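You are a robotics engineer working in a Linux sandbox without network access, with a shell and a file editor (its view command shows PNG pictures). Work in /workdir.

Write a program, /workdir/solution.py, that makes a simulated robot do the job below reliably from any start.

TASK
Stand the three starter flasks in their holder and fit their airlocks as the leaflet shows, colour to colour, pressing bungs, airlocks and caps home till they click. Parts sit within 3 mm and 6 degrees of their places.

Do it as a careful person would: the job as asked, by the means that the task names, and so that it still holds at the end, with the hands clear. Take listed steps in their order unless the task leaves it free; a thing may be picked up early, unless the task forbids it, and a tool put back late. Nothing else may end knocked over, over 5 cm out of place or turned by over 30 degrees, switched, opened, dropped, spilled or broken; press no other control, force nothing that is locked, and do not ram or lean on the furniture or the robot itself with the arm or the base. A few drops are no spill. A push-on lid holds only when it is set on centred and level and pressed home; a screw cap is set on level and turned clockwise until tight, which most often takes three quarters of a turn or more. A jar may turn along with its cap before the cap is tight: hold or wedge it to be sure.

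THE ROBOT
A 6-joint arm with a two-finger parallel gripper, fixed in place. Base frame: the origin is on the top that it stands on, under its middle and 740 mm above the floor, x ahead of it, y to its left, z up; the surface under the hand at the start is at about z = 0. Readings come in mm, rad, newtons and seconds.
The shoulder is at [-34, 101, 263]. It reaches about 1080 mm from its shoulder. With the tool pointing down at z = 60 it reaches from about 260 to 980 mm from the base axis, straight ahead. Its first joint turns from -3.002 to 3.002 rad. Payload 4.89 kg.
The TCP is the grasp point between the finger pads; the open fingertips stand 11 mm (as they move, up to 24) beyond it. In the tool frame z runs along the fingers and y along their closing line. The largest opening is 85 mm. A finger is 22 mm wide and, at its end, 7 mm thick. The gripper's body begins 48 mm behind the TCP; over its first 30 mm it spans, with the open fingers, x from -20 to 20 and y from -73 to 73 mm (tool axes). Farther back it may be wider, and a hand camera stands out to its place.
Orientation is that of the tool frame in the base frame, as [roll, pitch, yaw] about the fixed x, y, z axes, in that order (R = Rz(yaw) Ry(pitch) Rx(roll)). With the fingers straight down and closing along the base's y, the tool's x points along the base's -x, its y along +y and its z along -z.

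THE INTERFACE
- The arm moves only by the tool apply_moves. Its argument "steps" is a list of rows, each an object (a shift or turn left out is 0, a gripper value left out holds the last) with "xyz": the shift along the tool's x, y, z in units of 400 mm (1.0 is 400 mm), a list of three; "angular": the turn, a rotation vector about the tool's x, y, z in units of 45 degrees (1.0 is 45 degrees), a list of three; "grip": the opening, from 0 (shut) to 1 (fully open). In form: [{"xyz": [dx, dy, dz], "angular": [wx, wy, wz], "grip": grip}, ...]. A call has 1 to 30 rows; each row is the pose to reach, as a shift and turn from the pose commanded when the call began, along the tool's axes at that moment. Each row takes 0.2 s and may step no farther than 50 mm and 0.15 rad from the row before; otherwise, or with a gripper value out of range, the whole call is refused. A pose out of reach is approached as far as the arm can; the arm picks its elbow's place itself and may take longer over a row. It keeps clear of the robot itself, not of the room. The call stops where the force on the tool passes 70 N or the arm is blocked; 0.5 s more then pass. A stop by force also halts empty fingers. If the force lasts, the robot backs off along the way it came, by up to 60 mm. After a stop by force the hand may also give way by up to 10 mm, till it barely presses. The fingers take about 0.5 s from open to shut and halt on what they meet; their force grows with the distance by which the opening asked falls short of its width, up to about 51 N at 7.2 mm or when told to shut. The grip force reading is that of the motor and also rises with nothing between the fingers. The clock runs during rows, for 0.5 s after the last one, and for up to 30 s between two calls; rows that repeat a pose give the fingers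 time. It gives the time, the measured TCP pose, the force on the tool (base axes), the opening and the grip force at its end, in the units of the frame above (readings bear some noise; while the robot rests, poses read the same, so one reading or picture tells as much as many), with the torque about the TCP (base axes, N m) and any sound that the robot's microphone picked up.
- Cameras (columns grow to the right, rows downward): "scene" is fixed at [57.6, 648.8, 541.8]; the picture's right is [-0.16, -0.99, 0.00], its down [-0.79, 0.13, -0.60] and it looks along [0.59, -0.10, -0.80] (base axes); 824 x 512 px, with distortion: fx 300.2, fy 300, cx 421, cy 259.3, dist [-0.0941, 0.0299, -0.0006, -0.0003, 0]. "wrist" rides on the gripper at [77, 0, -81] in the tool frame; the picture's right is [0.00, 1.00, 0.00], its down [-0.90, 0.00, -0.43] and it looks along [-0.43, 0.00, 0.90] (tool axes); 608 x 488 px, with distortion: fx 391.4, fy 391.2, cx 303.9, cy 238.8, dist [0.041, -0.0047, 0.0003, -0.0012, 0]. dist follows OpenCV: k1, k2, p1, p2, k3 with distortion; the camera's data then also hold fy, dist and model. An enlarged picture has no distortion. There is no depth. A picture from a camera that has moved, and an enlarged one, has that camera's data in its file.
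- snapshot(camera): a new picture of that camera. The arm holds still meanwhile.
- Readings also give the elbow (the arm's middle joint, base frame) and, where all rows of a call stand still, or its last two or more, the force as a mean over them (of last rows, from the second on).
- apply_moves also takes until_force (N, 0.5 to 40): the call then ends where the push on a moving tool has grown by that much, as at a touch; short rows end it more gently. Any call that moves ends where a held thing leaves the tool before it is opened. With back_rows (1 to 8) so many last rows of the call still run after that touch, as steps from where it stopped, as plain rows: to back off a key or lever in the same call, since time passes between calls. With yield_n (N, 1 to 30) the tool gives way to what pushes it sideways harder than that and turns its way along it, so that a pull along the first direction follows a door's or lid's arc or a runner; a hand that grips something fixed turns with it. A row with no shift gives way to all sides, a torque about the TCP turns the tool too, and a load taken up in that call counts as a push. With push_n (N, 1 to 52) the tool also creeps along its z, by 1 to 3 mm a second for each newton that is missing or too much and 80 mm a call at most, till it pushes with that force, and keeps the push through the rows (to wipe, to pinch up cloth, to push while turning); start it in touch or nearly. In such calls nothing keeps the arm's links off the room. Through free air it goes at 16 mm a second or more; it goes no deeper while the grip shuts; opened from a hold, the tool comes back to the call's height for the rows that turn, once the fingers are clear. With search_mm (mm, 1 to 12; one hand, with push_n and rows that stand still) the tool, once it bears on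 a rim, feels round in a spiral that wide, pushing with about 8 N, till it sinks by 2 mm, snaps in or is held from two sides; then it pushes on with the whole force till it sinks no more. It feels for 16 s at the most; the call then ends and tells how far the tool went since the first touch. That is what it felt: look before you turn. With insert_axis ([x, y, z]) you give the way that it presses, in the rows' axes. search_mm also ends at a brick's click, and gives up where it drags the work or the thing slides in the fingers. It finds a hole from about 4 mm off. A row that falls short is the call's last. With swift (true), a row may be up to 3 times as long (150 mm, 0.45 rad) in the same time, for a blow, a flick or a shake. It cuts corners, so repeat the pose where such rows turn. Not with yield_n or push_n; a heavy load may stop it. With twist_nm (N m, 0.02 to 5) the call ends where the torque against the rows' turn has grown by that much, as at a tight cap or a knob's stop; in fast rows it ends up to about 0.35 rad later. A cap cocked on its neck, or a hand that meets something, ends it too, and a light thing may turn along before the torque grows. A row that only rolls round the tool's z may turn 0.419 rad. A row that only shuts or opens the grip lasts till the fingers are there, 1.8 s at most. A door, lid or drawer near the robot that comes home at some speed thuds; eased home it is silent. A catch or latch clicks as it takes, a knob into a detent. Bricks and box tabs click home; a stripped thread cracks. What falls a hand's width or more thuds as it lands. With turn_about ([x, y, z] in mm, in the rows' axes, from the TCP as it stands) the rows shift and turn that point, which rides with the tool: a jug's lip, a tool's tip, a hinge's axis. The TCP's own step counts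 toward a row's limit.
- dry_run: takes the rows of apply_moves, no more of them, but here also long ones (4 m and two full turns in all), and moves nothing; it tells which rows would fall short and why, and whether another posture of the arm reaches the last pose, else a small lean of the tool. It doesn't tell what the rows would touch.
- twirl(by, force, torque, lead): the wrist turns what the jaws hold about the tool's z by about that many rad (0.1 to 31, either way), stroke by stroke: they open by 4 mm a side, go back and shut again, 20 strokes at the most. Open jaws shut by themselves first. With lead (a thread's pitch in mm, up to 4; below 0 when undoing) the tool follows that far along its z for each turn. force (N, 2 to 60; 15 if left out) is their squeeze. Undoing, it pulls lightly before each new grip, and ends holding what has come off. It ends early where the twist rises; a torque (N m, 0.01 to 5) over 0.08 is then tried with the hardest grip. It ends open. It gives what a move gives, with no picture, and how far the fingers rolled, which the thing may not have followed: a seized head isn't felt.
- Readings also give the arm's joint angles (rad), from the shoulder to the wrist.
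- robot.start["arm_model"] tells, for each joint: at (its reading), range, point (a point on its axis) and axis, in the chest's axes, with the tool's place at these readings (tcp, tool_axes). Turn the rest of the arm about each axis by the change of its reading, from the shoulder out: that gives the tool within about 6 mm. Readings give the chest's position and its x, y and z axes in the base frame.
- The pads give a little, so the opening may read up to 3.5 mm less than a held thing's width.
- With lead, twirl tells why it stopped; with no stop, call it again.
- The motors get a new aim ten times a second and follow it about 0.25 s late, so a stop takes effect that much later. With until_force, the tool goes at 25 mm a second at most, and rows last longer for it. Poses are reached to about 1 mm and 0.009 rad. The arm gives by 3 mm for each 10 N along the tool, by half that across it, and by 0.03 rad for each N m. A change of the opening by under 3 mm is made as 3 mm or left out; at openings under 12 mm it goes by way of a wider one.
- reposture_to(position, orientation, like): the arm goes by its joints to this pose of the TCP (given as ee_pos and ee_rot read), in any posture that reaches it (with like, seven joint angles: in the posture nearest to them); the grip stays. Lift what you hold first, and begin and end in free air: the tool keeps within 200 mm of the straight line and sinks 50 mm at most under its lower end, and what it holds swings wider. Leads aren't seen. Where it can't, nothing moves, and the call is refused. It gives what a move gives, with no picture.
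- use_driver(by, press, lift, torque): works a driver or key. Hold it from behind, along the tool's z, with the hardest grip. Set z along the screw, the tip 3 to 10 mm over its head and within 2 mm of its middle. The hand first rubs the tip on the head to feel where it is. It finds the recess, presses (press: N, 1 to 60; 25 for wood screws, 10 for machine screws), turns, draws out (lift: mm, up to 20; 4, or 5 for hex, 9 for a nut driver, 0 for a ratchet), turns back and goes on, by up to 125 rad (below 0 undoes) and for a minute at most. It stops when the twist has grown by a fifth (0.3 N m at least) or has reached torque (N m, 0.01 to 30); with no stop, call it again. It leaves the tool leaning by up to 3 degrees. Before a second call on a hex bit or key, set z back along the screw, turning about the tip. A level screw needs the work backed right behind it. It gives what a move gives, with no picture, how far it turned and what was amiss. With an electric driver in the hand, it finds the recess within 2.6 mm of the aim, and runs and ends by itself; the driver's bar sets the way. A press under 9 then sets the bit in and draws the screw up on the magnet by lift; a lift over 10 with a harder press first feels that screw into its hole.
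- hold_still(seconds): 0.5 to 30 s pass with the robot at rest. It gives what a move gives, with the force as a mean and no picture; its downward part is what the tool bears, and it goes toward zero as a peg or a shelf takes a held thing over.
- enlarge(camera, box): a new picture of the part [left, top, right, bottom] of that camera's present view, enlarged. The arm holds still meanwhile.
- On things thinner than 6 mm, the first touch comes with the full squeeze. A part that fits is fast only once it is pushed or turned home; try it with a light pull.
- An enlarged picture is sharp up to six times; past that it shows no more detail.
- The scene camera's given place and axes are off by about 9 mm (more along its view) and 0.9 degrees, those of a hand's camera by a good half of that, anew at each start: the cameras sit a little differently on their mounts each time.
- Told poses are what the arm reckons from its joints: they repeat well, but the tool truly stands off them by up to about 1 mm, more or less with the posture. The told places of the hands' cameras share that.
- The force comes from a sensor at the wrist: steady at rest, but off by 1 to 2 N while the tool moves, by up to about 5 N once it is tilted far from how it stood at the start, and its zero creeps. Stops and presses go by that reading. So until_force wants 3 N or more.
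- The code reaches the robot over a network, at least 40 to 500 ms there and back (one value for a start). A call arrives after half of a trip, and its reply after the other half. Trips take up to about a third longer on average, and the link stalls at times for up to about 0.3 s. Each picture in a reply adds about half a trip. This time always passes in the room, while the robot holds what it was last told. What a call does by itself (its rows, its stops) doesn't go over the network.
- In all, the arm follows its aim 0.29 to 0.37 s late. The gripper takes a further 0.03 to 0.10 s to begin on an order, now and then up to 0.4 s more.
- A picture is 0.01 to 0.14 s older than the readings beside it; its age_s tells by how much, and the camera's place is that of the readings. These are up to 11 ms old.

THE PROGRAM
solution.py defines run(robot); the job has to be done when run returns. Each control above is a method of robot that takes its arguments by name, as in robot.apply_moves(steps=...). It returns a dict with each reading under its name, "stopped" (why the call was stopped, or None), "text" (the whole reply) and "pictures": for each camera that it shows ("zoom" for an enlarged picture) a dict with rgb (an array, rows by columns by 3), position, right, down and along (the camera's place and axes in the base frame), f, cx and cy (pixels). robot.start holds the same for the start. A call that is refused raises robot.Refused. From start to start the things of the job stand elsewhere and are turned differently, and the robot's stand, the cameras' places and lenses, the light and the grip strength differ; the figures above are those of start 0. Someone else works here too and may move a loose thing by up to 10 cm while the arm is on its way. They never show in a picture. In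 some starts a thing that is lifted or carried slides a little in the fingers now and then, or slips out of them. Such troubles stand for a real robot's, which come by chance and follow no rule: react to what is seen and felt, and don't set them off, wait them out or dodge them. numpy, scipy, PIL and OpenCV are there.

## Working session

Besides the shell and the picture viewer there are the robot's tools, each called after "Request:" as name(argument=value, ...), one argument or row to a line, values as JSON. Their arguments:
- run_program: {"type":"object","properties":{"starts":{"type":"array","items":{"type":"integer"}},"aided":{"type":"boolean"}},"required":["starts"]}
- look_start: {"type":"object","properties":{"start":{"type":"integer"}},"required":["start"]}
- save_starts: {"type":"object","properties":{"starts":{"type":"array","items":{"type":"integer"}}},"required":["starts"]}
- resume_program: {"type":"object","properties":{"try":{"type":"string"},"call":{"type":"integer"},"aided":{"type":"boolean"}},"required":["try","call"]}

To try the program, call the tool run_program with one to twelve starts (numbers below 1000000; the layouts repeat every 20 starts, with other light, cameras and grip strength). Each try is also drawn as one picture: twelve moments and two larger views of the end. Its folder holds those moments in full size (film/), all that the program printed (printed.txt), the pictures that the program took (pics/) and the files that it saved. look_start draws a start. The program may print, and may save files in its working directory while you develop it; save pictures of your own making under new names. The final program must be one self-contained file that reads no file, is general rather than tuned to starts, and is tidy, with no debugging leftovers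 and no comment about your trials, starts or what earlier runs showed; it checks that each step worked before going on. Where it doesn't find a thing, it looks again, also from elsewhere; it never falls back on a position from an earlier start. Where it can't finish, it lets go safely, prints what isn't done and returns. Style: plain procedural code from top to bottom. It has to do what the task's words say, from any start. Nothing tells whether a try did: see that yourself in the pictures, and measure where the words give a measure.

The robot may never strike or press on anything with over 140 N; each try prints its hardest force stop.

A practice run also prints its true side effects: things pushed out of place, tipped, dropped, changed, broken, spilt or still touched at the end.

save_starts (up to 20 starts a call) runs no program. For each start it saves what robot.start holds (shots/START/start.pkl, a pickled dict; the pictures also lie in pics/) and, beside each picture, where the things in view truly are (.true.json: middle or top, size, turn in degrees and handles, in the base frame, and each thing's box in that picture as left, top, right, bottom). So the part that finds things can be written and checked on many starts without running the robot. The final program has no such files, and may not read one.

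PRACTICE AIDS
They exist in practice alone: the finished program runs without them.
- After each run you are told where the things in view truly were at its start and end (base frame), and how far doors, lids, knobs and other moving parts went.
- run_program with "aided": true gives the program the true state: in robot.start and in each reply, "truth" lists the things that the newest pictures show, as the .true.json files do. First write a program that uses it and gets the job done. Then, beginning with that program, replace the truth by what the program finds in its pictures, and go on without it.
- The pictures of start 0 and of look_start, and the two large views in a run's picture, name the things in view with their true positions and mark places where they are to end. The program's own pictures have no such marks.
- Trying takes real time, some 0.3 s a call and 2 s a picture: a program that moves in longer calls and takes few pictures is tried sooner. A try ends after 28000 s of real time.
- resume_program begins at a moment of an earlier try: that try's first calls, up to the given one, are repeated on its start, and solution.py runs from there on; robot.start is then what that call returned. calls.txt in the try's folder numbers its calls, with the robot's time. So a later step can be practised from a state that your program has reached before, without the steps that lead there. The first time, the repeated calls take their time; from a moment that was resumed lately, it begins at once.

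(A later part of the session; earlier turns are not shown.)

```bash
cd /workdir; cat dev/p5_job.py
```

```text
# ---------------------------------------------------------------- looking about

# Places on the bench, in the holder's axes, whose views together cover it.
BENCH_VIEWS = ((-240, -130), (30, -140), (300, -130), (300, 210), (30, 130), (-240, 210))
SEEN = 0.3  # the least likeness of a part that is where it is thought to be


def view(target, distance, earlier=(), along=None):
    """A list with a picture of a place, taken from another side than the earlier ones; empty if there is no way."""
    sides = [unit(camera(pic)[0] - target) for pic in earlier]
    for nearness in (1, 0.8):
        try:
            travel(*viewpoint(target, nearness * distance, sides, along))
        except Trouble:
            continue
        return [take_picture()]
    return []


def view_bench(earlier=()):
    places = [to_world(S.holder, (x, y, 0)) for x, y in BENCH_VIEWS]
    pics = []
    while places:
        nearest = int(np.argmin([np.linalg.norm(place - S.p) for place in places]))
        pics += view(places.pop(nearest), 480, earlier)
    return pics


def locate_holder():
    """Find the holder from afar, with either camera and from ever higher up, and then from close by."""
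    for attempt in range(6):
        name = ("scene", "wrist")[attempt % 2]
        slide(np.r_[S.p[:2], max(S.p[2], 360 + 20 * attempt)], step=ROW_MM)
        far = classify(prepare(S.robot.snapshot(camera=name)["pictures"][name], name == "wrist"), S.cast)
        fit, S.holder = find_holder([far])
        if fit > 0.1:
            adjust([far], [on_table(S.holder)], (4, 3, 2))
            close = view(S.holder["o"], 480)
            fit, S.holder = find_holder(close or [far], cell=5.0)
            if fit > 0.25:
                adjust(close or [far], [on_table(S.holder, 20)], (14, 8, 4) if close else (4, 3, 2))
                return close
    raise Trouble("the holder was not found")


def calibrate_camera(pics):
    """Find how the camera sits on the hand from views of the holder; begin anew from other guesses while few edges fit."""
    first, fits = dict(S.holder), []
    for attempt in range(10):
        S.mount = S.random.normal(size=6) * MOUNT_DOUBT * (attempt > 0)
        S.holder.update(first)
        fitting = adjust(pics, [on_table(S.holder)], (22, 14, 8, 6, 3, 2), calibrate=True)[0]
        fits.append((fitting, S.mount, dict(S.holder)))
        if fitting > 180 * len(pics):
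            break
    _, S.mount, S.holder = max(fits, key=lambda fit: fit[0])
    S.mount_slack = 2.0


def survey():
    """Find the holder, the parts and the fixtures, and how the camera sits on the hand."""
    close = locate_holder()
    S.doubt = 15.0
    wide = view_bench()
    for _ in range(2):
        close += view(S.holder["o"], 340, close)
    pics = wide + close
    if len(pics) < 2:
        raise Trouble("the arm could not look over the bench")
    table = top_view(pics, [chroma(pic) for pic in pics], to_world(S.holder, grid_of((-380, -300), (400, 180), 0, 10.0)))
    S.cast = np.median(table.reshape(-1, 2), 0) - TABLE_CHROMA
    for pic in pics:
        classify(pic, S.cast)
    calibrate_camera(pics)
    find_fixtures(pics)
    S.parts = [dict(new_thing(kind, colour, S.holder["o"], np.eye(3)), state="lost", failures=0, moves=0)
               for kind in ("flask", "bung", "cap", "airlock", "bell") for colour in COLOURS]
    found = [part for part in S.parts if find_part(pics, part)]
    adjust(pics, [on_table(S.holder)] + [at_rest(part) for part in found], (4, 3, 2), calibrate=True)
    if len(found) < len(S.parts):
        pics += view_bench(wide)
        for part in S.parts:
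            if part["state"] == "lost":
                find_part(pics, part)
    S.keep_out, S.doubt = BENCH_GEAR, 0.0


def look_along(part):
    """See which way round a bell or a cap is, from one of its ends."""
    if part["kind"] in ("bell", "cap"):
        for pic in view(middle_of(part), 280, along=axis_of(part)):
            adjust([pic], [at_rest(part)], (10, 5, 3, 2))
            tell_ends(pic, part)


def search(part, fallen=True):
    """Look for a part round the place where it was, on its seat if it was over that, and then all over the bench."""
    last, part["state"] = middle_of(part), "lost"
    pics = []
    for distance in (400, 340, 440):
        pics += view(last * (1, 1, 0), distance, pics)
        if len(pics) > 1 and find_part(pics, part, last, fallen):
            break
    else:
        over_seat = np.linalg.norm(to_local(seat_of(part), last)[:2]) < 50
        if not (over_seat and find_on_seat(part) or find_part(view_bench(pics) + pics, part, None, True)):
            raise Trouble("it was not found")
    look_along(part)


def shows_bell(pics, seat):
    """Whether the white top of a bell shows inside an airlock; it stands out most in blue light."""
    light = [[sample(pic["rgb"], project(pic, to_world(seat, circle(r, length_of(seat), 24)))[None])[..., 2] for pic in pics]
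             for r in (7.5, 15)]
    return np.median(light[0]) > 1.19 * np.median(light[1])


def find_on_seat(part):
    """See whether a part has dropped onto its own seat."""
    if part["kind"] == "flask" or part_named(STEPS[STEPS.index(part["kind"]) - 1], part["colour"])["state"] != "fitted":
        return False
    seat = seat_of(part)
    pics = view(on_axis(seat, length_of(seat)), 240)
    if part["kind"] == "bell":
        part.update(seat, state="fitted" if pics and shows_bell(pics, seat) else "lost")
    elif pics:
        pics += view(middle_of(seat), 240, pics)
        part.update(seat, o=on_axis(seat, ENTRY[part["kind"]] / 2), state="seated")
        adjust(pics, [freedom([part], part["o"], seat["R"], (1, 1, 6), (0.05, 0.05, 0))], (16, 8, 4, 2))
        if weigh(*likeness(pics, part)) < SEEN:
            part["state"] = "lost"
    return part["state"] != "lost"


def look_again(part, sightings=1):
    """See in a new picture whether a loose part is still where it was seen, and else find it anew.

    The more often it was seen there, the less likeness it takes to believe that."""
    pics, before = [take_picture()], dict(part)

    def has_stayed():
        return all(np.linalg.norm(on_axis(part, h) - on_axis(before, h)) < 5 for h in (0, length_of(part)))

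    adjust(pics, [at_rest(part)], (12, 6, 3, 2))
    if weigh(*likeness(pics, part)) < SEEN - 0.12 * sightings * has_stayed():
        part.update(before)
        fallen = part["kind"] != "airlock" and not is_upright(part)
        if fallen or not find_part(pics, part, middle_of(part)):
            search(part, fallen)
            return False
    if has_stayed():
        tell_ends(pics[0], part)
    return has_stayed()


def measure_column(pics, colour, lean=0.003):
    parts = column(colour)
    adjust(pics, [freedom(parts, parts[0]["o"], np.eye(3), (0.7, 0.7, 0.2), (lean, lean, 0))], (8, 4, 2, 2))


def look_at_load(part, goal):
    """Measure in one picture how the held part sits in the fingers and where the things stand that it goes into.

    That it has slid down or swung between the fingers is believed only where this fits the picture clearly better."""
    pics, start, grip = [take_picture()], dict(part), on_axis(part, S.grasp["height"])
    swung = 0.95 if S.grasp["tries"] > 1 else 0.77
    fits = []
    for drop, swing, belief in ((0, 0, 1), (5, 0, 0.92), (10, 0, 0.92), (2, 0.14, swung), (2, -0.14, swung)):
        pivot, twist, shift = grip - drop * UP, turn(swing * S.R[:, 1]), 3 if drop else 1.5
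        part.update(o=pivot + twist @ (start["o"] - grip), R=twist @ start["R"])
        group = freedom([part], pivot, S.R, (shift, 0.5, shift), (0.005, 0.06 if swing else 0.005, 0.005))
        fits.append((belief * (adjust(pics, [group], (12, 6, 3, 2))[0] + 20), dict(part)))
    part.update(max(fits, key=lambda fit: fit[0])[1])
    S.grasp.update(o=(part["o"] - S.p) @ S.R, R=S.R.T @ part["R"])
    if goal["state"] == "fitted" and part["kind"] != "flask":
        measure_column(pics, part["colour"])


# ---------------------------------------------------------------- handling

GIVE = np.array([0.2, 0.2, 0.4])  # mm for each N, along the tool's axes
ENTRY = {"flask": 16.0, "bung": 20.0, "airlock": 28.0, "bell": 60.0, "cap": 9.0}  # how far a part goes into or over its seat
PLAY = {"bung": 2.0, "airlock": 1.1, "cap": 0.9}  # how far off its seat a part still finds its way
PRESS = 62.0  # the hardest push for a click


def fills_hand(grasp):
    return max(grasp["width"] - 12, 4) < S.width < grasp["width"] + 5


def check_hold():
    if not fills_hand(S.grasp):
        raise Trouble("it slipped from the fingers")


def back_off():
    """Leave the close quarters that the hand has gone into."""
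    way, S.way_out = S.way_out, None
    if way is not None:
        slide(S.aim_p + way, step=17)


def pick_up(part, goals):
    """Take a part in a grasp that suits one of the goals; gives that goal."""
    for sightings in range(1, 7):
        plan = plan_move(part, goals)
        if plan is None:
            raise Trouble("there is no room to take it")
        grasp, pick, goal = plan
        p, R = hand_pose(part, grasp, pick["spin"])
        S.opening = pick["opening"]
        travel(p + pick["away"], R)
        if look_again(part, sightings):
            break
    else:
        raise Trouble("it is not where it was seen")
    p, R = hand_pose(part, grasp, pick["spin"])
    steer(p + 0.5 * pick["away"], R, step=18)
    S.way_out = pick["away"]
    if not steer(p, R, until_force=8):
        raise Trouble("the fingers met something")
    set_opening(0)
    if not fills_hand(grasp):
        set_opening(pick["opening"])
        raise Trouble("the fingers did not take it")
    shift, twist = (p - S.p) @ S.R * (1, 0, 1), turn(turn_vector(S.R.T @ R) * (0, 1, 0))  # the pads set the rest right
    S.grasp = dict(grasp, o=twist @ grasp["o"] + shift, R=twist @ grasp["R"], tries=0, origin=dict(part))
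    S.held, S.way_out, part["state"] = part, HOVER * pick["out"], "held"
    back_off()
    check_hold()
    return goal


def bring(pose, *heights, **options):
    """Take the held part straight to one height over a pose after the other, with the least turn of the hand."""
    R = align(axis_of(S.held), axis_of(pose)) @ S.R
    out = axis_of(pose) if pose["state"] == "fitted" else UP
    poses = [(S.aim_p, S.aim_R)]
    for height in heights:
        p = pose["o"] + height * out - R @ S.grasp["o"]
        poses += straight(*poses[-1], p + S.aim_p - S.p, R @ S.R.T @ S.aim_R, 20)
    return send(poses[1:], **options)


def carry(part, goal):
    """Bring the held part over its goal, true to it by sight; gives the pose at which to let go, and the way off."""
    S.grasp["tries"] += 1
    for _ in range(4 if goal["state"] == "fitted" else 1):
        pose = release_pose(S.grasp, seat_of(part) if goal["state"] == "fitted" else goal)
        place = plan_reach(part, pose, S.grasp)
        if place is None:
            raise Trouble("there is no room to put it down")
        p, R = hand_pose(pose, S.grasp, place["spin"])
        travel(p + HOVER * place["out"], R)
        check_hold()
        before = part["o"]
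        look_at_load(part, goal)
        if np.linalg.norm(part["o"] - before) < 5:
            break
    S.way_out = HOVER * place["out"]
    return release_pose(S.grasp, seat_of(part) if goal["state"] == "fitted" else goal), place


def height_over(pose):
    return (S.held["o"] - pose["o"]) @ axis_of(pose)


def press(axis, rest):
    """Press along an axis, harder step by step and with no force across it, till it clicks."""
    for force in np.linspace(0, PRESS, 9)[1:]:
        if S.clicked or not slide(S.aim_p + S.R @ (GIVE * ((S.force - rest - force * axis) @ S.R))):
            break


def feel_in(part, seat):
    """Lower the held part into its seat. Where it meets the rim, try the likeliest spot that is left."""
    entry, play = ENTRY[part["kind"]], PLAY[part["kind"]]
    grid = grid_of((-8, -4), (8.1, 4.1), 0, 1 / 3).reshape(-1, 3)
    chances = np.exp(-np.linalg.norm(grid / (1.5, 0.8, 1), axis=1))  # the fingers hold it truest along their closing line
    nearby = np.exp(-(np.linalg.norm(grid[:, None] - grid, axis=-1) / play) ** 4)
    spots = seat["o"] + grid[:, :2] @ [np.cross(S.R[:, 1], axis_of(seat)), S.R[:, 1]]
    for _ in range(12):
        spot = dict(seat, o=spots[np.argmax(nearby @ chances)])
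        bring(spot, height_over(seat) + 1.5, height_over(seat) + 1, -6, until_force=5)
        check_hold()
        if S.clicked or height_over(seat) < entry - 4:
            return
        if height_over(seat) > entry + 6:
            break
        chances *= 1 - 0.9 * nearby[np.linalg.norm(spots - part["o"], axis=1).argmin()]
    raise Trouble("it did not go in")


def settle(seat):
    """A flask has sixteen flats and sinks deepest at one turn for each: set it down at several turns to find that.

    Where it has to lean, its foot is swung to the pocket's wall on the low side as it goes down."""
    axis, pivot, p, R = axis_of(seat), S.held["o"], S.aim_p, S.aim_R
    swing = turn(0.35 * np.cross(axis, UP))

    def height_at(spin, deepest):
        twist = turn(spin * axis)
        turned, lifted = pivot + twist @ (p - pivot), S.aim_p + (p - S.aim_p) @ axis * axis
        send([(lifted, S.aim_R)] * 2 + straight(lifted, S.aim_R, turned, twist @ R, 20)
             + [(turned - depth * axis, twist @ R) for depth in (0, 7, 12)]
             + [(turned - depth * axis, swing @ twist @ R) for depth in (13, 15, 18, deepest, deepest)])
        check_hold()
        return height_over(seat)

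    spins, heights = np.array([-3, -1, 1, 3]) * np.pi / 64, []
    for spin in spins:
        heights.append(height_at(spin, 19))
        if axis[2] > 0.999 and len(heights) > 1 and max(heights[-2:]) < min(heights[-2:] + [1]) + 0.4:
            return  # twice it came down equally far: it stands on the pocket's floor
    if height_at(np.angle(-np.array(heights) @ np.exp(16j * spins)) / 16, 21) > min(heights) + 0.5:
        height_at(spins[np.argmin(heights)], 21)


def hang_bell(part, pose):
    """Lower a bell into its airlock and true it up there: it lands without a hop only if it falls square.

    The hand turns in coarse steps, so it is rocked a little till it comes to rest true."""
    if not (bring(seat_of(part), ENTRY["bell"] + 4, 40, until_force=4) and bring(pose, 3, until_force=4)):
        return
    for attempt in range(30):
        error = np.cross(axis_of(part), axis_of(pose))
        if np.linalg.norm(error) < 0.0012 + 0.0001 * attempt:
            break
        R = turn(error / (1.5 + attempt / 2)) @ S.aim_R
        send([(S.aim_p, turn(0.03 * unit(S.random.normal(size=3))) @ R), (S.aim_p, R)])
    slide(S.aim_p + pose["o"] - part["o"], until_force=4)


def lower():
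    """Lower the held part plumb till it touches."""
    slide(S.aim_p - (to_world(S.held, skin(S.held))[:, 2].min() + 8) * UP, step=17, until_force=4)


def let_go(place):
    """Open the fingers and draw back."""
    S.held["state"] = "loose"
    S.held = S.grasp = None
    set_opening(place["opening"])
    S.way_out = place["away"]
    back_off()


def check_column(part):
    """See that a part stands where it belongs, on a flask that stands in its pocket."""
    kind, part["state"] = part["kind"], "fitted"
    pics, expected = [take_picture()], middle_of(part)
    measure_column(pics, part["colour"], {"flask": 0.008, "bung": 0.02}.get(kind, 0.003))
    if kind == "flask" and np.linalg.norm(middle_of(part) - expected) > min(3 + part["failures"], 6):
        part["state"] = "loose"
        raise Trouble("it does not stand well in its pocket")
    if not (shows_bell(pics, part) if kind == "bell" else colour_shown(pics[0], part) > 0.2):
        part["state"] = "loose"
        raise Trouble("it is not to be seen in its place")


def fit(part):
    """Take a part to its seat, press it home and check it."""
    kind = part["kind"]
    if S.held is None:
        pick_up(part, [seat_of(part)])
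    seat, place = carry(part, seat_of(part))
    bring(seat_of(part), ENTRY[kind] + 5)
    rest, S.clicked = S.force, False
    if kind == "bell":
        hang_bell(part, seat)
    elif kind == "flask":
        if not bring(seat, ENTRY[kind] + 4, ENTRY[kind] - 5, until_force=8):
            raise Trouble("it did not go in")
        bring(seat, ENTRY[kind])
        settle(seat)
    else:
        feel_in(part, seat)
        press(axis_of(seat), rest)
    if kind != "bell":
        slide(S.p)  # ease off without dragging it aside
    check_hold()
    if kind == "bell" and height_over(seat) > 4:
        raise Trouble("it did not go in")
    let_go(place)
    part.update(seat_of(part), state="seated")
    if kind in ("flask", "bell") or S.clicked:
        check_column(part)


def press_down(part):
    """Press a part that rests on its seat home with the fingertips."""
    seat = seat_of(part)
    pushes = grasps_for(part, [(HOLDS[part["kind"]][0][0], length_of(part), 0, (0, 12, 24, 36, 48), 0)])
    ways = [(push, way) for push in pushes if (way := plan_reach(part, seat, push))]
    if not ways:
        raise Trouble("there is no room to press it")
    push, way = min(ways, key=lambda pair: pair[0]["cost"] + pair[1]["cost"])
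    p, R = hand_pose(seat, push, way["spin"])
    S.opening = 25.0
    travel(p + HOVER * axis_of(seat), R)
    rest, S.clicked, S.way_out = S.force, False, way["away"]
    steer(p - 5 * axis_of(seat), R, until_force=5)
    press(axis_of(seat), rest)
    slide(S.p + 6 * axis_of(seat))
    back_off()
    if not S.clicked:
        raise Trouble("it did not click")
    part.update(seat)
    check_column(part)


def move_aside(part):
    """Put a part down on a free spot of the table, or else back where it was taken from."""
    spots = free_spots(part)
    if S.held is None:
        spots = [pick_up(part, spots)]
    ways = [(spot, dict(spot, o=spot["o"] + lift * UP)) for lift in (0, 10) for spot in spots + [S.grasp["origin"]]]
    spot, over = next((way for way in ways if plan_reach(part, way[1], S.grasp)), ways[0])
    _, place = carry(part, over)
    if angle_between(axis_of(part), axis_of(spot)) < 0.15:  # the hand has no room to follow a wider swing
        bring(spot, 26)
    lower()
    check_hold()
    let_go(place)
    part.update(spot, failures=part["failures"], moves=part["moves"] + 1)
    look_again(part)
    look_along(part)


def make_room(part):
    """Move a part aside if that is easy, and else the nearest loose one that can be taken."""
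    part["failures"] += 1
    gaps = [(distance_to(part, to_world(other, skin(other))).min(), other) for other in S.parts
            if other["state"] == "loose" and other is not part and other["moves"] < 2]
    neighbours = [(other, np.inf) for gap, other in sorted(gaps, key=lambda pair: pair[0]) if gap < 70]
    for other, most in [(part, 140)] + neighbours + [(part, np.inf)]:
        if plan_move(other, free_spots(other), most) is not None:
            return move_aside(other)
    raise Trouble("there is no room to take it")


def recover(part):
    """After a step has failed, get the hand clear; a part that it doesn't hold has to be looked for anew."""
    if S.held is not None and not fills_hand(S.grasp):
        part, S.held, S.grasp = S.held, None, None
        S.way_out = 40 * UP
    back_off()
    if S.held is None and part["state"] not in ("seated", "fitted"):
        part["state"] = "lost"


# ---------------------------------------------------------------- the job

TRIES = 10
FAULTS = (Trouble, ValueError, cv2.error)  # a measurement can also fail for want of anything to measure


def begin(robot):
    S.robot, S.held, S.grasp, S.way_out, S.clicked, S.opening = robot, None, None, None, False, 85.0
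    S.fixtures, S.parts, S.faces = [], [], {}
    S.keep_out, S.doubt = BENCH_GEAR + UNSEEN, 35.0  # the doubt about where the wall is
    S.mount, S.mount_slack, S.cast = np.zeros(6), 7.0, np.zeros(2)
    S.random = np.random.default_rng(0)
    note(robot.start)
    S.aim_p, S.aim_R = S.p, S.R
    wrist = robot.start["pictures"]["wrist"]
    S.camera_place = (np.array(wrist["position"]) - S.p) @ S.R
    S.camera_axes = turn(turn_vector(np.array([wrist["right"], wrist["down"], wrist["along"]]) @ S.R))


def given_up(part):
    """Whether this part, or one that goes under it, has failed too often."""
    return any(other["colour"] == part["colour"] and other["state"] != "fitted" and other["failures"] >= TRIES
               and STEPS.index(other["kind"]) <= STEPS.index(part["kind"]) for other in S.parts)


def next_part():
    """The part to fit next: of the first step that isn't done, the one whose seat is farthest off."""
    for kind in STEPS:
        waiting = [part for part in S.parts if part["kind"] == kind and part["state"] != "fitted" and not given_up(part)]
        if waiting:
            return max(waiting, key=lambda part: (part["state"] in ("held", "seated"), np.linalg.norm(seat_of(part)["o"][:2])))
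    return None


def work():
    """Fit one part after the other, and deal with whatever comes between."""
    for _ in range(100):
        part = next_part()
        if part is None and S.held is None or S.held is not None and S.held["failures"] > TRIES + 2:
            return
        lost = [other for other in S.parts if other["state"] == "lost" and not given_up(other)]
        blocking = [other for other in S.parts if other["state"] == "loose" and other["failures"] < TRIES
                    and is_in_the_way(other)]
        if S.held is not None:
            again = S.held is part and not blocking and S.grasp["tries"] < 3 and S.grasp["firm"]
            part, action = S.held, fit if again else move_aside
        elif lost:
            part, action = lost[0], search
        elif part["state"] == "seated":
            action = press_down
        elif blocking:
            part, action = blocking[0], make_room
        else:
            plan = plan_move(part, [seat_of(part)], np.inf if part["failures"] else 200)
            action = make_room if plan is None or part["failures"] % 5 == 4 else fit
        try:
            action(part)
        except FAULTS as trouble:
            print(f"{name_of(part)}: {trouble}")
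            part["failures"] += 1
            recover(part)


def finish():
    """Set down whatever is still held, take the hand clear and look the work over."""
    if S.held is not None:
        lower()
        let_go({"opening": 70, "away": -STAND_OFF * S.R[:, 2]})
    pics = view(on_axis(S.holder, 150), 430)
    if not pics:
        slide(S.aim_p + 100 * UP)
    for colour in COLOURS:
        if pics and column(colour):
            measure_column(pics, colour)
            top = max(column(colour), key=lambda part: part["o"][2])
            if colour_shown(pics[0], top) < 0.2:
                top["state"] = "lost"


def run(robot):
    begin(robot)
    try:
        survey()
        work()
    except FAULTS as trouble:
        print(f"Stopped: {trouble}.")
    if S.parts:
        finish()
    left = [f"{colour} {kind}" for kind in STEPS for colour in COLOURS
            if not S.parts or part_named(kind, colour)["state"] != "fitted"]
    print("Not done: " + ", ".join(left) if left else "All three flasks stand in the holder with their airlocks fitted.")
```

```bash
cd /workdir; cat dev/dev.py; cat dev/p4_plan.py | sed -n 1,80p; grep -n "settled\|height_at\|blue flask" runs/086_start1041/full.txt | head -40
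```

```text
# ================================================================ development hooks (not part of the final program)
import pickle, time, os, copy
np.set_printoptions(precision=1, suppress=True, linewidth=200)
D = types.SimpleNamespace(calls=0, truth=[], n=0, verbose=VERBOSE)
NAMES = {'flask': 'taped flask', 'bung': 'bung', 'airlock': 'banded airlock', 'bell': 'white airlock bell', 'cap': 'dust cap'}

class Proxy:
    def __init__(self, robot): self.r = robot; self.start = robot.start; self.Refused = robot.Refused
    def __getattr__(self, name):
        def call(**kw):
            D.calls += 1
            reply = getattr(self.r, name)(**kw)
            if reply.get('truth') and name == 'snapshot': D.truth = reply['truth']
            if name == 'snapshot': D.raw = reply['pictures'].get('wrist')
            if 'leant' in reply.get('text', ''): say(0, '  LEANT', D.calls, [l for l in reply['text'].split('\n') if 'leant' in l])
            return reply
        return call

def state():
    return copy.deepcopy({k: v for k, v in vars(S).items() if k not in ('robot', 'reply', 'faces')})

def true_of(part):
    c = [t for t in D.truth if NAMES[part['kind']] in t['name'] and (part['kind'] == 'bell' or part['colour'] in t['name'])]
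    return min(c, key=lambda t: np.linalg.norm(t['centre'] - middle_of(part))) if c else None

def err(part):
    t = true_of(part)
    a = axis_of(part)
    return f"[{name_of(part)} est {middle_of(part)} tilt {np.degrees(np.arccos(np.clip(a[2], -1, 1))):.1f}" + (f" err {middle_of(part) - t['centre']} true tilt {t['tilt']} z {t['foot_top_z']}]" if t else "]")

def wrap(name, before=None, after=None):
    old = globals()[name]
    def new(*a, **k):
        if before: before(*a, **k)
        out = old(*a, **k)
        if after: after(out, *a, **k)
        return out
    globals()[name] = new

def say(level, *a):
    text = ' '.join(str(x) for x in a)
    if level <= D.verbose: print(text)
    with open('full.txt', 'a') as f: f.write(text + '\n')

def on_picture(pic):
    D.n += 1
    os.makedirs('log', exist_ok=True)
    pickle.dump((D.raw, state(), D.truth), open(f'log/p{D.calls:04d}.pkl', 'wb'))

def checkpoint(tag):
    def f(part, *a):
        os.makedirs('log', exist_ok=True)
        pickle.dump(state(), open(f'log/c{D.calls:04d}.pkl', 'wb'))
        say(1, f"== {tag} {name_of(part)} {part['colour']} call {D.calls} t {S.reply['time']} cpu {time.process_time():.0f}")
    return f

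def on_send(ok, poses, **k):
    extra = f" h {S.held['o']}" if S.held is not None else ''
    say(3, f"    {D.calls} t{S.reply['time']} n{len(poses)} {k or ''} p {S.p} off {S.p - S.aim_p} F {S.force} T {np.array(S.reply['torque']).round(2).tolist()} w {S.width}{extra} {S.reply.get('heard') or ''} {(S.reply['stopped'] or '')[:60]}")

def on_plan(plan, part, goals, *a):
    if plan is None: say(2, '  plan: none for', name_of(part)); return
    g, pick, goal = plan
    say(2, f"  plan {name_of(part)}: lean {np.degrees(np.arctan2(-g['R'][0, 2], -g['R'][2, 2])):.0f} lowest {g['lowest']} cost {g['cost']:.0f}+{pick['cost']:.0f} open {pick['opening']} away {pick['away']}")

wrap('take_picture', after=on_picture)
wrap('fit', before=checkpoint('fit'), after=lambda out, part: say(1, '  done', 'clicked' if S.clicked else 'NO CLICK', err(part)))
wrap('move_aside', before=checkpoint('aside'), after=lambda out, part: say(1, '  done', err(part)))
wrap('send', after=on_send)
wrap('plan_move', after=on_plan)
wrap('look_again', after=lambda out, part, *a: say(2, f'  look {D.calls}: moved {0 if out else 99}', err(part)))
wrap('look_at_load', before=lambda part, goal: setattr(D, 'g', dict(S.grasp)),
     after=lambda out, part, goal: say(2, f'  load {D.calls}: shift', on_axis(S.grasp, S.grasp['height']) - on_axis(D.g, D.g['height']), 'turn', np.degrees(turn_vector(S.grasp['R'] @ D.g['R'].T)), err(part), *[err(c) for c in column(part['colour'])[-1:]]))
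wrap('survey', after=lambda out: say(1, 'survey', S.holder['o'], S.mount[:3], np.degrees(S.mount[3:]), [f['kind'] for f in S.fixtures], 'lost', [name_of(p) for p in S.parts if p['state'] == 'lost']))
wrap('search', before=lambda part, *a: say(1, '  SEARCH', name_of(part), D.calls))

wrap('recover', before=lambda part: say(1, '  RECOVER', name_of(part), D.calls, S.p, S.width))
wrap('press_down', before=checkpoint('press'))
_run = run
def run(robot):
    robot = Proxy(robot)
    if RESUME:
        D.calls = int(RESUME[-8:-4])
        S.robot, S.faces = robot, {}
        st = pickle.load(open(RESUME, 'rb'))
        vars(S).update(st[1] if isinstance(st, tuple) else st)
        p, R = S.p, S.R
        S.reply = dict(robot.start)
        (experiment if "experiment" in globals() else lambda: (work(), finish()))()
    else:
        _run(robot)

def on_finish(out):
    for t in D.truth:
        if 'flask' in t['name']:
            c = t['name'].split()[0]
            say(0, 'END', c, 'tilt', t['tilt'], t['foot_top_z'], 'centre in holder', to_local(S.holder, np.array(t['centre'])) - (pocket_x(c), 0, 0), 'est', to_local(S.holder, middle_of(part_named('flask', c))) - (pocket_x(c), 0, 0))
    say(0, 'cpu', round(time.process_time()))
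wrap('finish', after=on_finish)

def on_settle(out, seat):
    say(1, '  settled', D.calls, 'height', round(height_over(seat), 2))
wrap('settle', after=on_settle)

def on_hang(out, part, pose):
    say(1, '  hung', D.calls - D.hang, 'calls, tilt mrad', round(1000 * angle_between(axis_of(part), axis_of(pose)), 1), 'off', part['o'] - pose['o'])
wrap('hang_bell', before=lambda *a: setattr(D, 'hang', D.calls), after=on_hang)


# ---------------------------------------------------------------- planning

STEPS = ("flask", "bung", "airlock", "bell", "cap")
SEATS = {"flask": 0.0, "bung": 120.0, "airlock": 124.0, "bell": 158.0, "cap": 209.0}  # over the flask's bottom
# Ways to hold a part: (its width there, the lowest height that the fingertips reach, how far they reach past its axis,
# the hand's leans from that axis in degrees, a drawback).
HOLDS = {
    "flask": [(35, 113, 14, (0, 15, 30, 45), 0)],
    "bung": [(38, 22, 0, (0, 12, 24, 36), 0), (38, 22, 5, (50, 65, 80), 20)],
    "airlock": [(33.5, 52, 9, (45, 60, 75, 90), 0), (33.5, 66, 9, (45, 60, 75, 90), 8), (33.5, 38, 9, (60, 75, 90), 8),
                (33.5, 76, 0, (0, 20), 0), (33.5, 44, 9, (105, 120, 135), 20), (33.5, 58, 4, (60, 75, 90, 105, 120), 25)],
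    "bell": [(21.5, 33, 0, (0,), 0), (21.5, 33, 0, (12, 24, 36), 12), (21.5, 31, 3.5, (50, 65), 30)],
    "cap": [(41, 1.5, 0, (0, 12, 24, 36), 0), (41, 1.5, 5, (50, 65), 20)],
}
# Further ways, only to draw a part out of a corner or to turn it over.
MAKESHIFT_HOLDS = {
    "flask": [(35, 113, 7, (45, 53, 60), 10), (35, 101, 9, (75, 90, 105, 120), 30), (59, 60, 9, (75, 90, 105), 70)],
    "bung": [(29, 6, 5, (90, 105, 120, 135), 30)],
    "airlock": [(33.5, 82, 9, (60, 75, 90, 105), 45), (33.5, 82, 4, (60, 75, 90, 105), 55), (8.5, 2, 5, (75, 90, 105), 60)],
    "bell": [(21.5, 22, 3.5, (50, 65), 10), (21.5, 12, 5, (75, 90, 105, 120, 135), 30)],
    "cap": [(41, -15, 7, (120, 135), 30)],
}
# The flasks are a tight fit. In the middle pocket one comes to rest leaning: (shift, turn) in the holder's axes.
POCKET_FIT = {"red": ((0, 0.7, 0), (0, 0, 0)), "yellow": ((-1.8, -1.7, 2.8), (-0.058, 0.061, 0)),
              "blue": ((0, 0, 0), (0, 0, 0))}
STAND_OFF, HOVER = 70.0, 46.0


def part_named(kind, colour):
    return next(part for part in S.parts if (part["kind"], part["colour"]) == (kind, colour))


def column(colour):
    return [thing for thing in known_things() if thing["colour"] == colour and thing["state"] == "fitted"]


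def seat_of(part):
    """The part as it is to end: in or on its flask once that stands, and else where that flask is to stand."""
    base = part_named("flask", part["colour"])
    if base["state"] != "fitted":
        shift, twist = POCKET_FIT[part["colour"]]
        base = {"o": to_world(S.holder, np.add(shift, (pocket_x(part["colour"]), 0, POCKET_FLOOR))),
                "R": S.holder["R"] @ turn(twist)}
    return dict(part, o=on_axis(base, SEATS[part["kind"]]), R=base["R"], state="fitted", drawback=0)


def release_pose(grasp, goal):
    """Where a part is let go. The fingers don't fit into an airlock, so a bell is let go from the rim's height:
    plumb over its seat, and a little uphill of that where the airlock leans."""
    if goal["kind"] == "bell" and goal["state"] == "fitted":
        rim = SEATS["airlock"] + CONES["airlock"][-1][2] - SEATS["bell"]
        return dict(goal, o=goal["o"] + (rim + 2 - grasp["lowest"]) * unit(UP - 0.4 * axis_of(goal)))
    return goal


def grasps_for(part, holds):
    """The part's pose in the tool's axes, for each way to hold it."""
    grasps = []
    for hold in holds:
        width, lowest, past, leans, drawback = hold
        for lean in np.radians(np.union1d(leans, np.negative(leans))):
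            R = turn([0, np.pi + lean, 0])
            x = 6 * np.sign(lean) * (past < 7)
            height = lowest + past * abs(np.cos(lean)) + (11 - abs(x)) * abs(np.sin(lean))
            grip = np.array([x, 0, fingertip(width) - past])
            cost = drawback + (0 if part["kind"] == "airlock" else 15 * abs(lean))
            grasps.append(dict(part, o=grip - height * R[:, 2], R=R, lowest=lowest, height=height, width=width, cost=cost,
                               firm=hold in HOLDS[part["kind"]]))
    return sorted(grasps, key=lambda grasp: grasp["cost"])


def end_grasps(part):
    """The same for taking a short part that lies on its side by its two ends."""
    length = length_of(part)
    return [dict(part, o=np.array([x, side * length / 2, fingertip(length) - 7]), R=turn([side * np.pi / 2, 0, 0]),
                 lowest=0, height=length / 2, width=length, cost=70, firm=False)
            for x in (0, -6, 6) for side in (-1, 1) if length < 60 and abs(axis_of(part)[2]) < 0.5]

35:  settled 34 height 0.15
65:  settled 55 height 1.19
75:  plan blue flask: lean -0 lowest 113 cost 0+6 open 53 away [-0. -0. 70.]
76:== fit blue flask blue call 59 t 145.0 cpu 55
77:  plan blue flask: lean -0 lowest 113 cost 0+6 open 53 away [-0. -0. 70.]
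79:  look 61: moved 0 [blue flask est [771.2 -20.5  70. ] tilt 0.0 err [ 0.2  0.5 -0. ] true tilt 0 z [0.0, 140.0]]
85:  load 67: shift [ 0.4 -0.  -0.5] turn [-0.2  0.  -0. ] [blue flask est [ 653.6 -255.4  123. ] tilt 0.3 err [0.6 0.6 1. ] true tilt 0 z [52.0, 193.0]]
95:  settled 76 height 4.03
99:  done NO CLICK [blue flask est [ 653.4 -257.2   76. ] tilt 0.6 err [ 1.4 -0.2 -3. ] true tilt 1 z [8.0, 149.0]]
154:  load 126: shift [-1.   0.1  0.8] turn [-0.1 -0.1  0.1] [blue bung est [ 654.2 -257.1  187.3] tilt 0.2 err [ 0.2  0.9 -0.7] true tilt 0 z [172.0, 204.0]] [blue flask est [ 653.3 -256.9   76. ] tilt 0.6 err [ 1.3  0.1 -3. ] true tilt 1 z [8.0, 149.0]]
```

```bash
cd /workdir; cat dev/p2_motion.py | sed -n 1,110p; ls tmp/*.py | tr '\n' ' '
```

```text
# ---------------------------------------------------------------- moving

ROW_MM, ROW_RAD = 47.0, 0.14
JOINT_LEVER = np.array([800.0, 700.0, 520.0, 330.0, 330.0, 260.0])
TRAVEL_MARGIN = 18.0


def set_pose(p, R):
    S.p, S.R = p, R
    if S.held is not None:
        S.held["o"], S.held["R"] = p + R @ S.grasp["o"], R @ S.grasp["R"]


def note(reply):
    """Keep a reply's readings."""
    S.reply = reply
    set_pose(np.array(reply["ee_pos"], float), Rotation.from_euler("xyz", reply["ee_rot"]).as_matrix())
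    S.force = np.array(reply["wrist_force"], float)
    S.width, S.joints = reply["grip_width"], np.delete(reply["joint angles"], 2)
    S.clicked = S.clicked or any(sound in str(reply.get("heard")) for sound in ("snap", "click"))


def send(poses, **options):
    """Take the tool through the poses; False if it was stopped or fell short."""
    for first in range(0, len(poses), 30):
        batch = poses[first:first + 30]
        rows = [{"xyz": (S.aim_R.T @ (p - S.aim_p) / 400).tolist(),
                 "angular": (turn_vector(S.aim_R.T @ R) / (np.pi / 4)).tolist(),
                 "grip": S.opening / 85} for p, R in batch]
        try:
            note(S.robot.apply_moves(steps=rows, **options))
        except S.robot.Refused as refusal:
            raise Trouble(f"a move was refused ({refusal})")
        S.aim_p, S.aim_R = batch[-1]
        if S.reply["stopped"] or "out of reach" in S.reply["text"]:
            S.aim_p, S.aim_R = S.p, S.R
            return False
    return True


def straight(p0, R0, p1, R1, step):
    """Poses along a straight line, without its first."""
    twist = turn_vector(R1 @ R0.T)
    count = int(max(1, np.ceil(np.linalg.norm(p1 - p0) / step), np.ceil(np.linalg.norm(twist) / ROW_RAD)))
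    return [(p0 + s * (p1 - p0), turn(s * twist) @ R0) for s in np.arange(1, count + 1) / count]


def slide(p, R=None, step=25.0, **options):
    """Take the tool's aim straight to a pose."""
    return send(straight(S.aim_p, S.aim_R, p, S.aim_R if R is None else R, step), **options)


def steer(p, R, **options):
    """Take the tool itself straight to a pose, allowing for how far it now stands off its aim."""
    return slide(p + S.aim_p - S.p, R @ S.R.T @ S.aim_R, **options)


def set_opening(opening):
    S.opening = float(np.clip(opening, 0, 85))
    send([(S.aim_p, S.aim_R)])


def carries_flask():
    return S.held is not None and S.held["kind"] == "flask" and is_upright(S.grasp["origin"])


def travel_slack(q):
    """For rows of joint angles, by how much the needs of free travel are exceeded: to keep clear of things, to pass
    over the loose ones wherever they may have been moved, to keep a held flask upright and the elbow off the wall."""
    fingers, rest = clearance(q, max(S.width, S.opening), S.grasp)
    _, p, R = arm_axes(q)
    points = hand_balls(S.width)[:, :3] if S.held is None else to_world(S.grasp, skin(S.grasp))
    flasks_about = S.held is None and any(part["kind"] == "flask" and part["state"] != "fitted" for part in S.parts)
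    height = p[:, 2] + (R[:, 2] @ points.T).min(1) - (145 if flasks_about else 50)
    upright = 0 * height
    if carries_flask():
        upright = 200 * (0.2 - angle_between(R @ axis_of(S.grasp), UP))
    return np.stack([np.minimum(fingers, rest + 4) - TRAVEL_MARGIN, height, upright, elbow_room(q)], 1)


def way_stations(ends, spread, count):
    """Postures to travel by: above and inside both ends and upright along the wall, or else scattered between them."""
    if count:
        share = S.random.uniform(-0.1, 1.1, (count, 1))
        q = ends[0] + share * (ends[1] - ends[0]) + spread * S.random.normal(size=(count, 6))
        _, p, R = arm_axes(np.clip(q, JOINT_LOW, JOINT_HIGH))
        p[:, 2] = S.random.uniform(min(arm_axes(ends)[1][:, 2]), 480, count)
        if carries_flask():
            R = np.array([align(r @ axis_of(S.grasp), UP) @ r for r in R])
    else:
        _, p, R = arm_axes(ends)
        moves = [(up, inward) for up in (0, 35, 80, 140, 220) for inward in (0, 110, 240) if up or inward]
        p = np.vstack([p + up * UP - inward * unit((p - SHOULDER) * (1, 1, 0)) for up, inward in moves])
        upright = ends + ends[:, 1:2] * (0, -1, 1, 0, 0, 0)
        upright[:, 0] = yaw_of(S.holder)
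        _, along_wall, axes = arm_axes(upright)
        p, R = np.vstack([p, along_wall]), np.vstack([R] * len(moves) + [axes])
    q = joints_for(p, R)
    q = q[in_range(q)]
    return q[np.all(travel_slack(q) >= np.minimum(travel_slack(ends).min(0), 0), 1)] if len(q) else q


def find_route(start, goal):
    """Postures that lead clear of everything from start to goal, or None."""
    nodes = ends = np.array([start, goal])
    at_ends = travel_slack(ends) - (1, 3, 3, 1)
    checked = {}

tmp/b1.py tmp/b2.py tmp/b3.py tmp/b4.py tmp/b5.py tmp/b6.py tmp/b7.py tmp/ba.py tmp/cam.py tmp/cmp.py tmp/col.py tmp/e90.py tmp/e91.py tmp/e_fix.py tmp/ed.py tmp/lib.py tmp/mont.py tmp/plate.py tmp/prof.py tmp/rect.py tmp/room.py tmp/seg.py tmp/shape.py tmp/t1.py tmp/t10.py tmp/t100.py tmp/t11.py tmp/t12.py tmp/t13.py tmp/t14.py tmp/t2.py tmp/t20.py tmp/t21.py tmp/t22.py tmp/t23.py tmp/t24.py tmp/t25.py tmp/t26.py tmp/t3.py tmp/t30.py tmp/t31.py tmp/t32.py tmp/t33.py tmp/t34.py tmp/t35.py tmp/t36.py tmp/t37.py tmp/t38.py tmp/t39.py tmp/t4.py tmp/t40.py tmp/t41.py tmp/t42.py tmp/t5.py tmp/t50.py tmp/t51.py tmp/t52.py tmp/t53.py tmp/t54.py tmp/t55.py tmp/t56.py tmp/t57.py tmp/t58.py tmp/t59.py tmp/t6.py tmp/t60.py tmp/t61.py tmp/t62.py tmp/t63.py tmp/t64.py tmp/t65.py tmp/t66.py tmp/t67.py tmp/t7.py tmp/t70.py tmp/t71.py tmp/t72.py tmp/t8.py tmp/t80.py tmp/t81.py tmp/t82.py tmp/t83.py tmp/t84.py tmp/t85.py tmp/t86.py tmp/t87.py tmp/t88.py tmp/t89.py tmp/t9.py tmp/t90.py tmp/t91.py tmp/t92.py tmp/t93.py tmp/t94.py tmp/t95.py tmp/t96.py tmp/t97.py tmp/t98.py tmp/t99.py tmp/tr.py tmp/w.py tmp/x_drop.py tmp/x_flasks.py tmp/x_h33.py tmp/x_nudge.py tmp/x_oor.py tmp/x_press.py tmp/x_press2.py tmp/x_probe.py tmp/x_ramp.py tmp/x_rock.py tmp/x_scan.py tmp/x_scan2.py tmp/x_stress.py tmp/x_surv.py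 tmp/x_text.py tmp/x_tuck.py tmp/x_yellow.py 
```

```bash
cd /workdir; sed -n 60,100p runs/086_start1041/full.txt | cut -c1-230; grep END runs/086_start1041/full.txt
```

```text
    51 t128.7 n12  p [ 755.2 -264.   147.8] off [0.2 0.9 4.7] F [-1.6  2.1  6.9] T [0.25, -0.21, 0.06] w 36.0 h [ 761.8 -256.4   10.5]  
    52 t131.7 n11  p [ 755.5 -264.4  147.5] off [0.2 0.5 4.4] F [-1.6  2.   6.1] T [0.14, -0.12, 0.01] w 36.0 h [ 761.6 -256.9   10.2]  
    53 t134.7 n11  p [ 755.6 -264.3  147.6] off [0.1 0.5 4.4] F [-2.3  1.5  7. ] T [0.31, -0.26, 0.02] w 36.0 h [ 761.8 -256.2   10.3]  
    54 t137.7 n11  p [ 755.9 -263.9  148. ] off [0.2 0.9 4.8] F [-3.1  5.2  9.9] T [0.36, -0.16, 0.08] w 36.0 h [ 762.2 -256.4   10.7]  
    55 t141.0 n12  p [ 755.4 -264.9  147.1] off [-0.  -0.2  5.9] F [-3.   0.3 10.2] T [0.3, -0.13, 0.0] w 36.0 h [ 761.  -256.6    9.8]  
  settled 55 height 1.19
    56 t142.0 n1  p [ 755.2 -264.7  147.1] off [-0.2  0.2  0. ] F [-1.5  0.5 -2.1] T [0.2, -0.28, -0.04] w 36.0 h [ 761.  -256.6    9.8]  
    57 t143.2 n1  p [ 755.3 -264.5  147.1] off [-0.1  0.4  0. ] F [-0.7  0.3 -0.3] T [-0.04, -0.09, -0.01] w 53.2  
    58 t145.0 n5  p [ 762.9 -283.   214.4] off [0.4 0.4 0.2] F [-0.9  0.4 -1. ] T [-0.02, -0.1, 0.01] w 53.2  
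  done NO CLICK [yellow flask est [ 757.5 -258.3   78.5] tilt 4.8 err [ 0.5  0.7 -0.5] true tilt 5 z [5.0, 152.0]]
  plan yellow bung: lean -0 lowest 22 cost 0+0 open 56 away [-0. -0. 70.]
  plan yellow airlock: lean 75 lowest 38 cost 8+7 open 51.5 away [-10.7 -23.5  65.1]
  plan blue airlock: lean 75 lowest 52 cost 0+2 open 51.5 away [18.1  0.9 67.6]
  plan bell: lean -0 lowest 33 cost 0+0 open 39.5 away [ 0.  0. 70.]
  plan bell: lean -12 lowest 33 cost 15+2 open 39.5 away [12.6 -7.3 68.5]
  plan blue flask: lean -0 lowest 113 cost 0+6 open 53 away [-0. -0. 70.]
== fit blue flask blue call 59 t 145.0 cpu 55
  plan blue flask: lean -0 lowest 113 cost 0+6 open 53 away [-0. -0. 70.]
    60 t153.2 n6  p [771.3 -20.6 206.7] off [-0.1 -0.2  0.9] F [-0.1 -0.5  0.4] T [0.07, -0.02, 0.0] w 53.2  
  look 61: moved 0 [blue flask est [771.2 -20.5  70. ] tilt 0.0 err [ 0.2  0.5 -0. ] true tilt 0 z [0.0, 140.0]]
    62 t155.6 n2  p [771.1 -20.5 170.6] off [-0.2  0.2  0.6] F [0.3 0.5 0.1] T [-0.09, 0.05, 0.04] w 53.2  
    63 t157.8 n2 {'until_force': 8} p [770.9 -19.8 135.6] off [-0.5  0.9  0.4] F [-0.1 -0.4  0.4] T [0.04, -0.01, 0.02] w 53.2  
    64 t159.1 n1  p [770.8 -20.  135.9] off [-0.6  0.7  0.7] F [-0.7  0.   0.5] T [-0.03, 0.1, 0.02] w 35.2  
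    65 t160.5 n3  p [771.1 -20.  182. ] off [-0.3  0.7  0.8] F [-0.4  0.1 -3.2] T [0.01, -0.05, 0.0] w 35.2 h [771.4 -20.9  46.1]  
    66 t163.4 n10  p [ 653.  -256.1  188.3] off [0.6 0.3 0.4] F [-0.1  0.3 -2.6] T [-0.04, -0.02, 0.01] w 35.2 h [ 653.6 -256.5   52.4]  
  load 67: shift [ 0.4 -0.  -0.5] turn [-0.2  0.  -0. ] [blue flask est [ 653.6 -255.4  123. ] tilt 0.3 err [0.6 0.6 1. ] true tilt 0 z [52.0, 193.0]]
    68 t165.1 n2  p [ 651.8 -257.6  161.9] off [ 0.2  0.1 -0. ] F [-0.4  0.5 -2.7] T [-0.07, -0.05, 0.01] w 35.2 h [ 651.4 -258.    26.5]  
    69 t166.5 n2 {'until_force': 8} p [ 653.  -256.5  152.8] off [0.5 0.3 0.4] F [-0.5  0.3 -2.8] T [-0.06, -0.08, 0.03] w 35.2 h [ 653.5 -256.2   17.4]  
    70 t167.5 n1  p [ 651.9 -257.   157.4] off [-0.2 -0.   0.5] F [-0.5  0.4 -3.5] T [-0.04, -0.05, 0.0] w 35.2 h [ 651.2 -257.3   22. ]  
    71 t170.7 n12  p [ 652.4 -257.3  142.1] off [ 0.3 -0.2  4.2] F [-1.7  0.1  5.1] T [0.08, 0.03, 0.02] w 35.2 h [ 651.7 -257.5    6.7]  
    72 t173.7 n11  p [ 652.5 -256.9  143.1] off [0.4 0.1 5.2] F [-4.3  1.   8.2] T [0.17, -0.01, 0.03] w 34.8 h [ 651.9 -256.4    7.7]  
    73 t177.0 n11  p [ 651.8 -256.7  142.9] off [-0.3  0.2  5. ] F [-2.6 -0.7  8.2] T [0.16, -0.01, 0.06] w 34.8 h [ 651.5 -256.9    7.5]  
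    74 t180.0 n11  p [ 652.2 -256.6  142.8] off [0.2 0.2 4.9] F [-3.1  0.5  8.9] T [0.19, 0.06, 0.05] w 34.8 h [ 652.  -256.7    7.4]  
    75 t183.4 n13  p [ 652.7 -256.5  145.1] off [0.6 0.6 9.2] F [-4.5  3.6 17.9] T [0.18, 0.33, -0.02] w 34.8 h [ 651.9 -257.2    9.7]  
    76 t186.4 n11  p [ 652.9 -256.5  145.4] off [0.8 0.6 9.5] F [-4.3  3.9 16.9] T [0.03, 0.2, 0.01] w 34.8 h [ 652.  -257.1   10. ]  
  settled 76 height 4.03
    77 t187.4 n1  p [ 652.9 -256.7  145.4] off [ 0.  -0.2  0. ] F [ 0.2  0.1 -2.3] T [-0.07, 0.09, 0.02] w 34.8 h [ 652.  -257.3   10. ]  
    78 t188.6 n1  p [ 653.8 -256.1  146.1] off [0.9 0.4 0.7] F [-0.1 -0.3 -0.1] T [0.05, -0.01, 0.03] w 53.2  
    79 t190.4 n5  p [ 653.4 -255.7  215.8] off [0.4 1.  0.4] F [-0.2 -0.2 -0.3] T [0.03, -0.03, -0.01] w 53.2  
  done NO CLICK [blue flask est [ 653.4 -257.2   76. ] tilt 0.6 err [ 1.4 -0.2 -3. ] true tilt 1 z [8.0, 149.0]]
  plan red bung: lean -0 lowest 22 cost 0+6 open 56 away [ 0. -0. 70.]
END red tilt 0 [6.0, 146.0] centre in holder [-0.3 -0.9 76. ] est [-1.7 -1.  75.2]
END yellow tilt 5 [5.0, 152.0] centre in holder [ 3.7  2.1 78. ] est [ 3.1  2.  78. ]
END blue tilt 2 [6.0, 148.0] centre in holder [-0.3  1.2 77. ] est [-1.1  1.5 76.1]
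```

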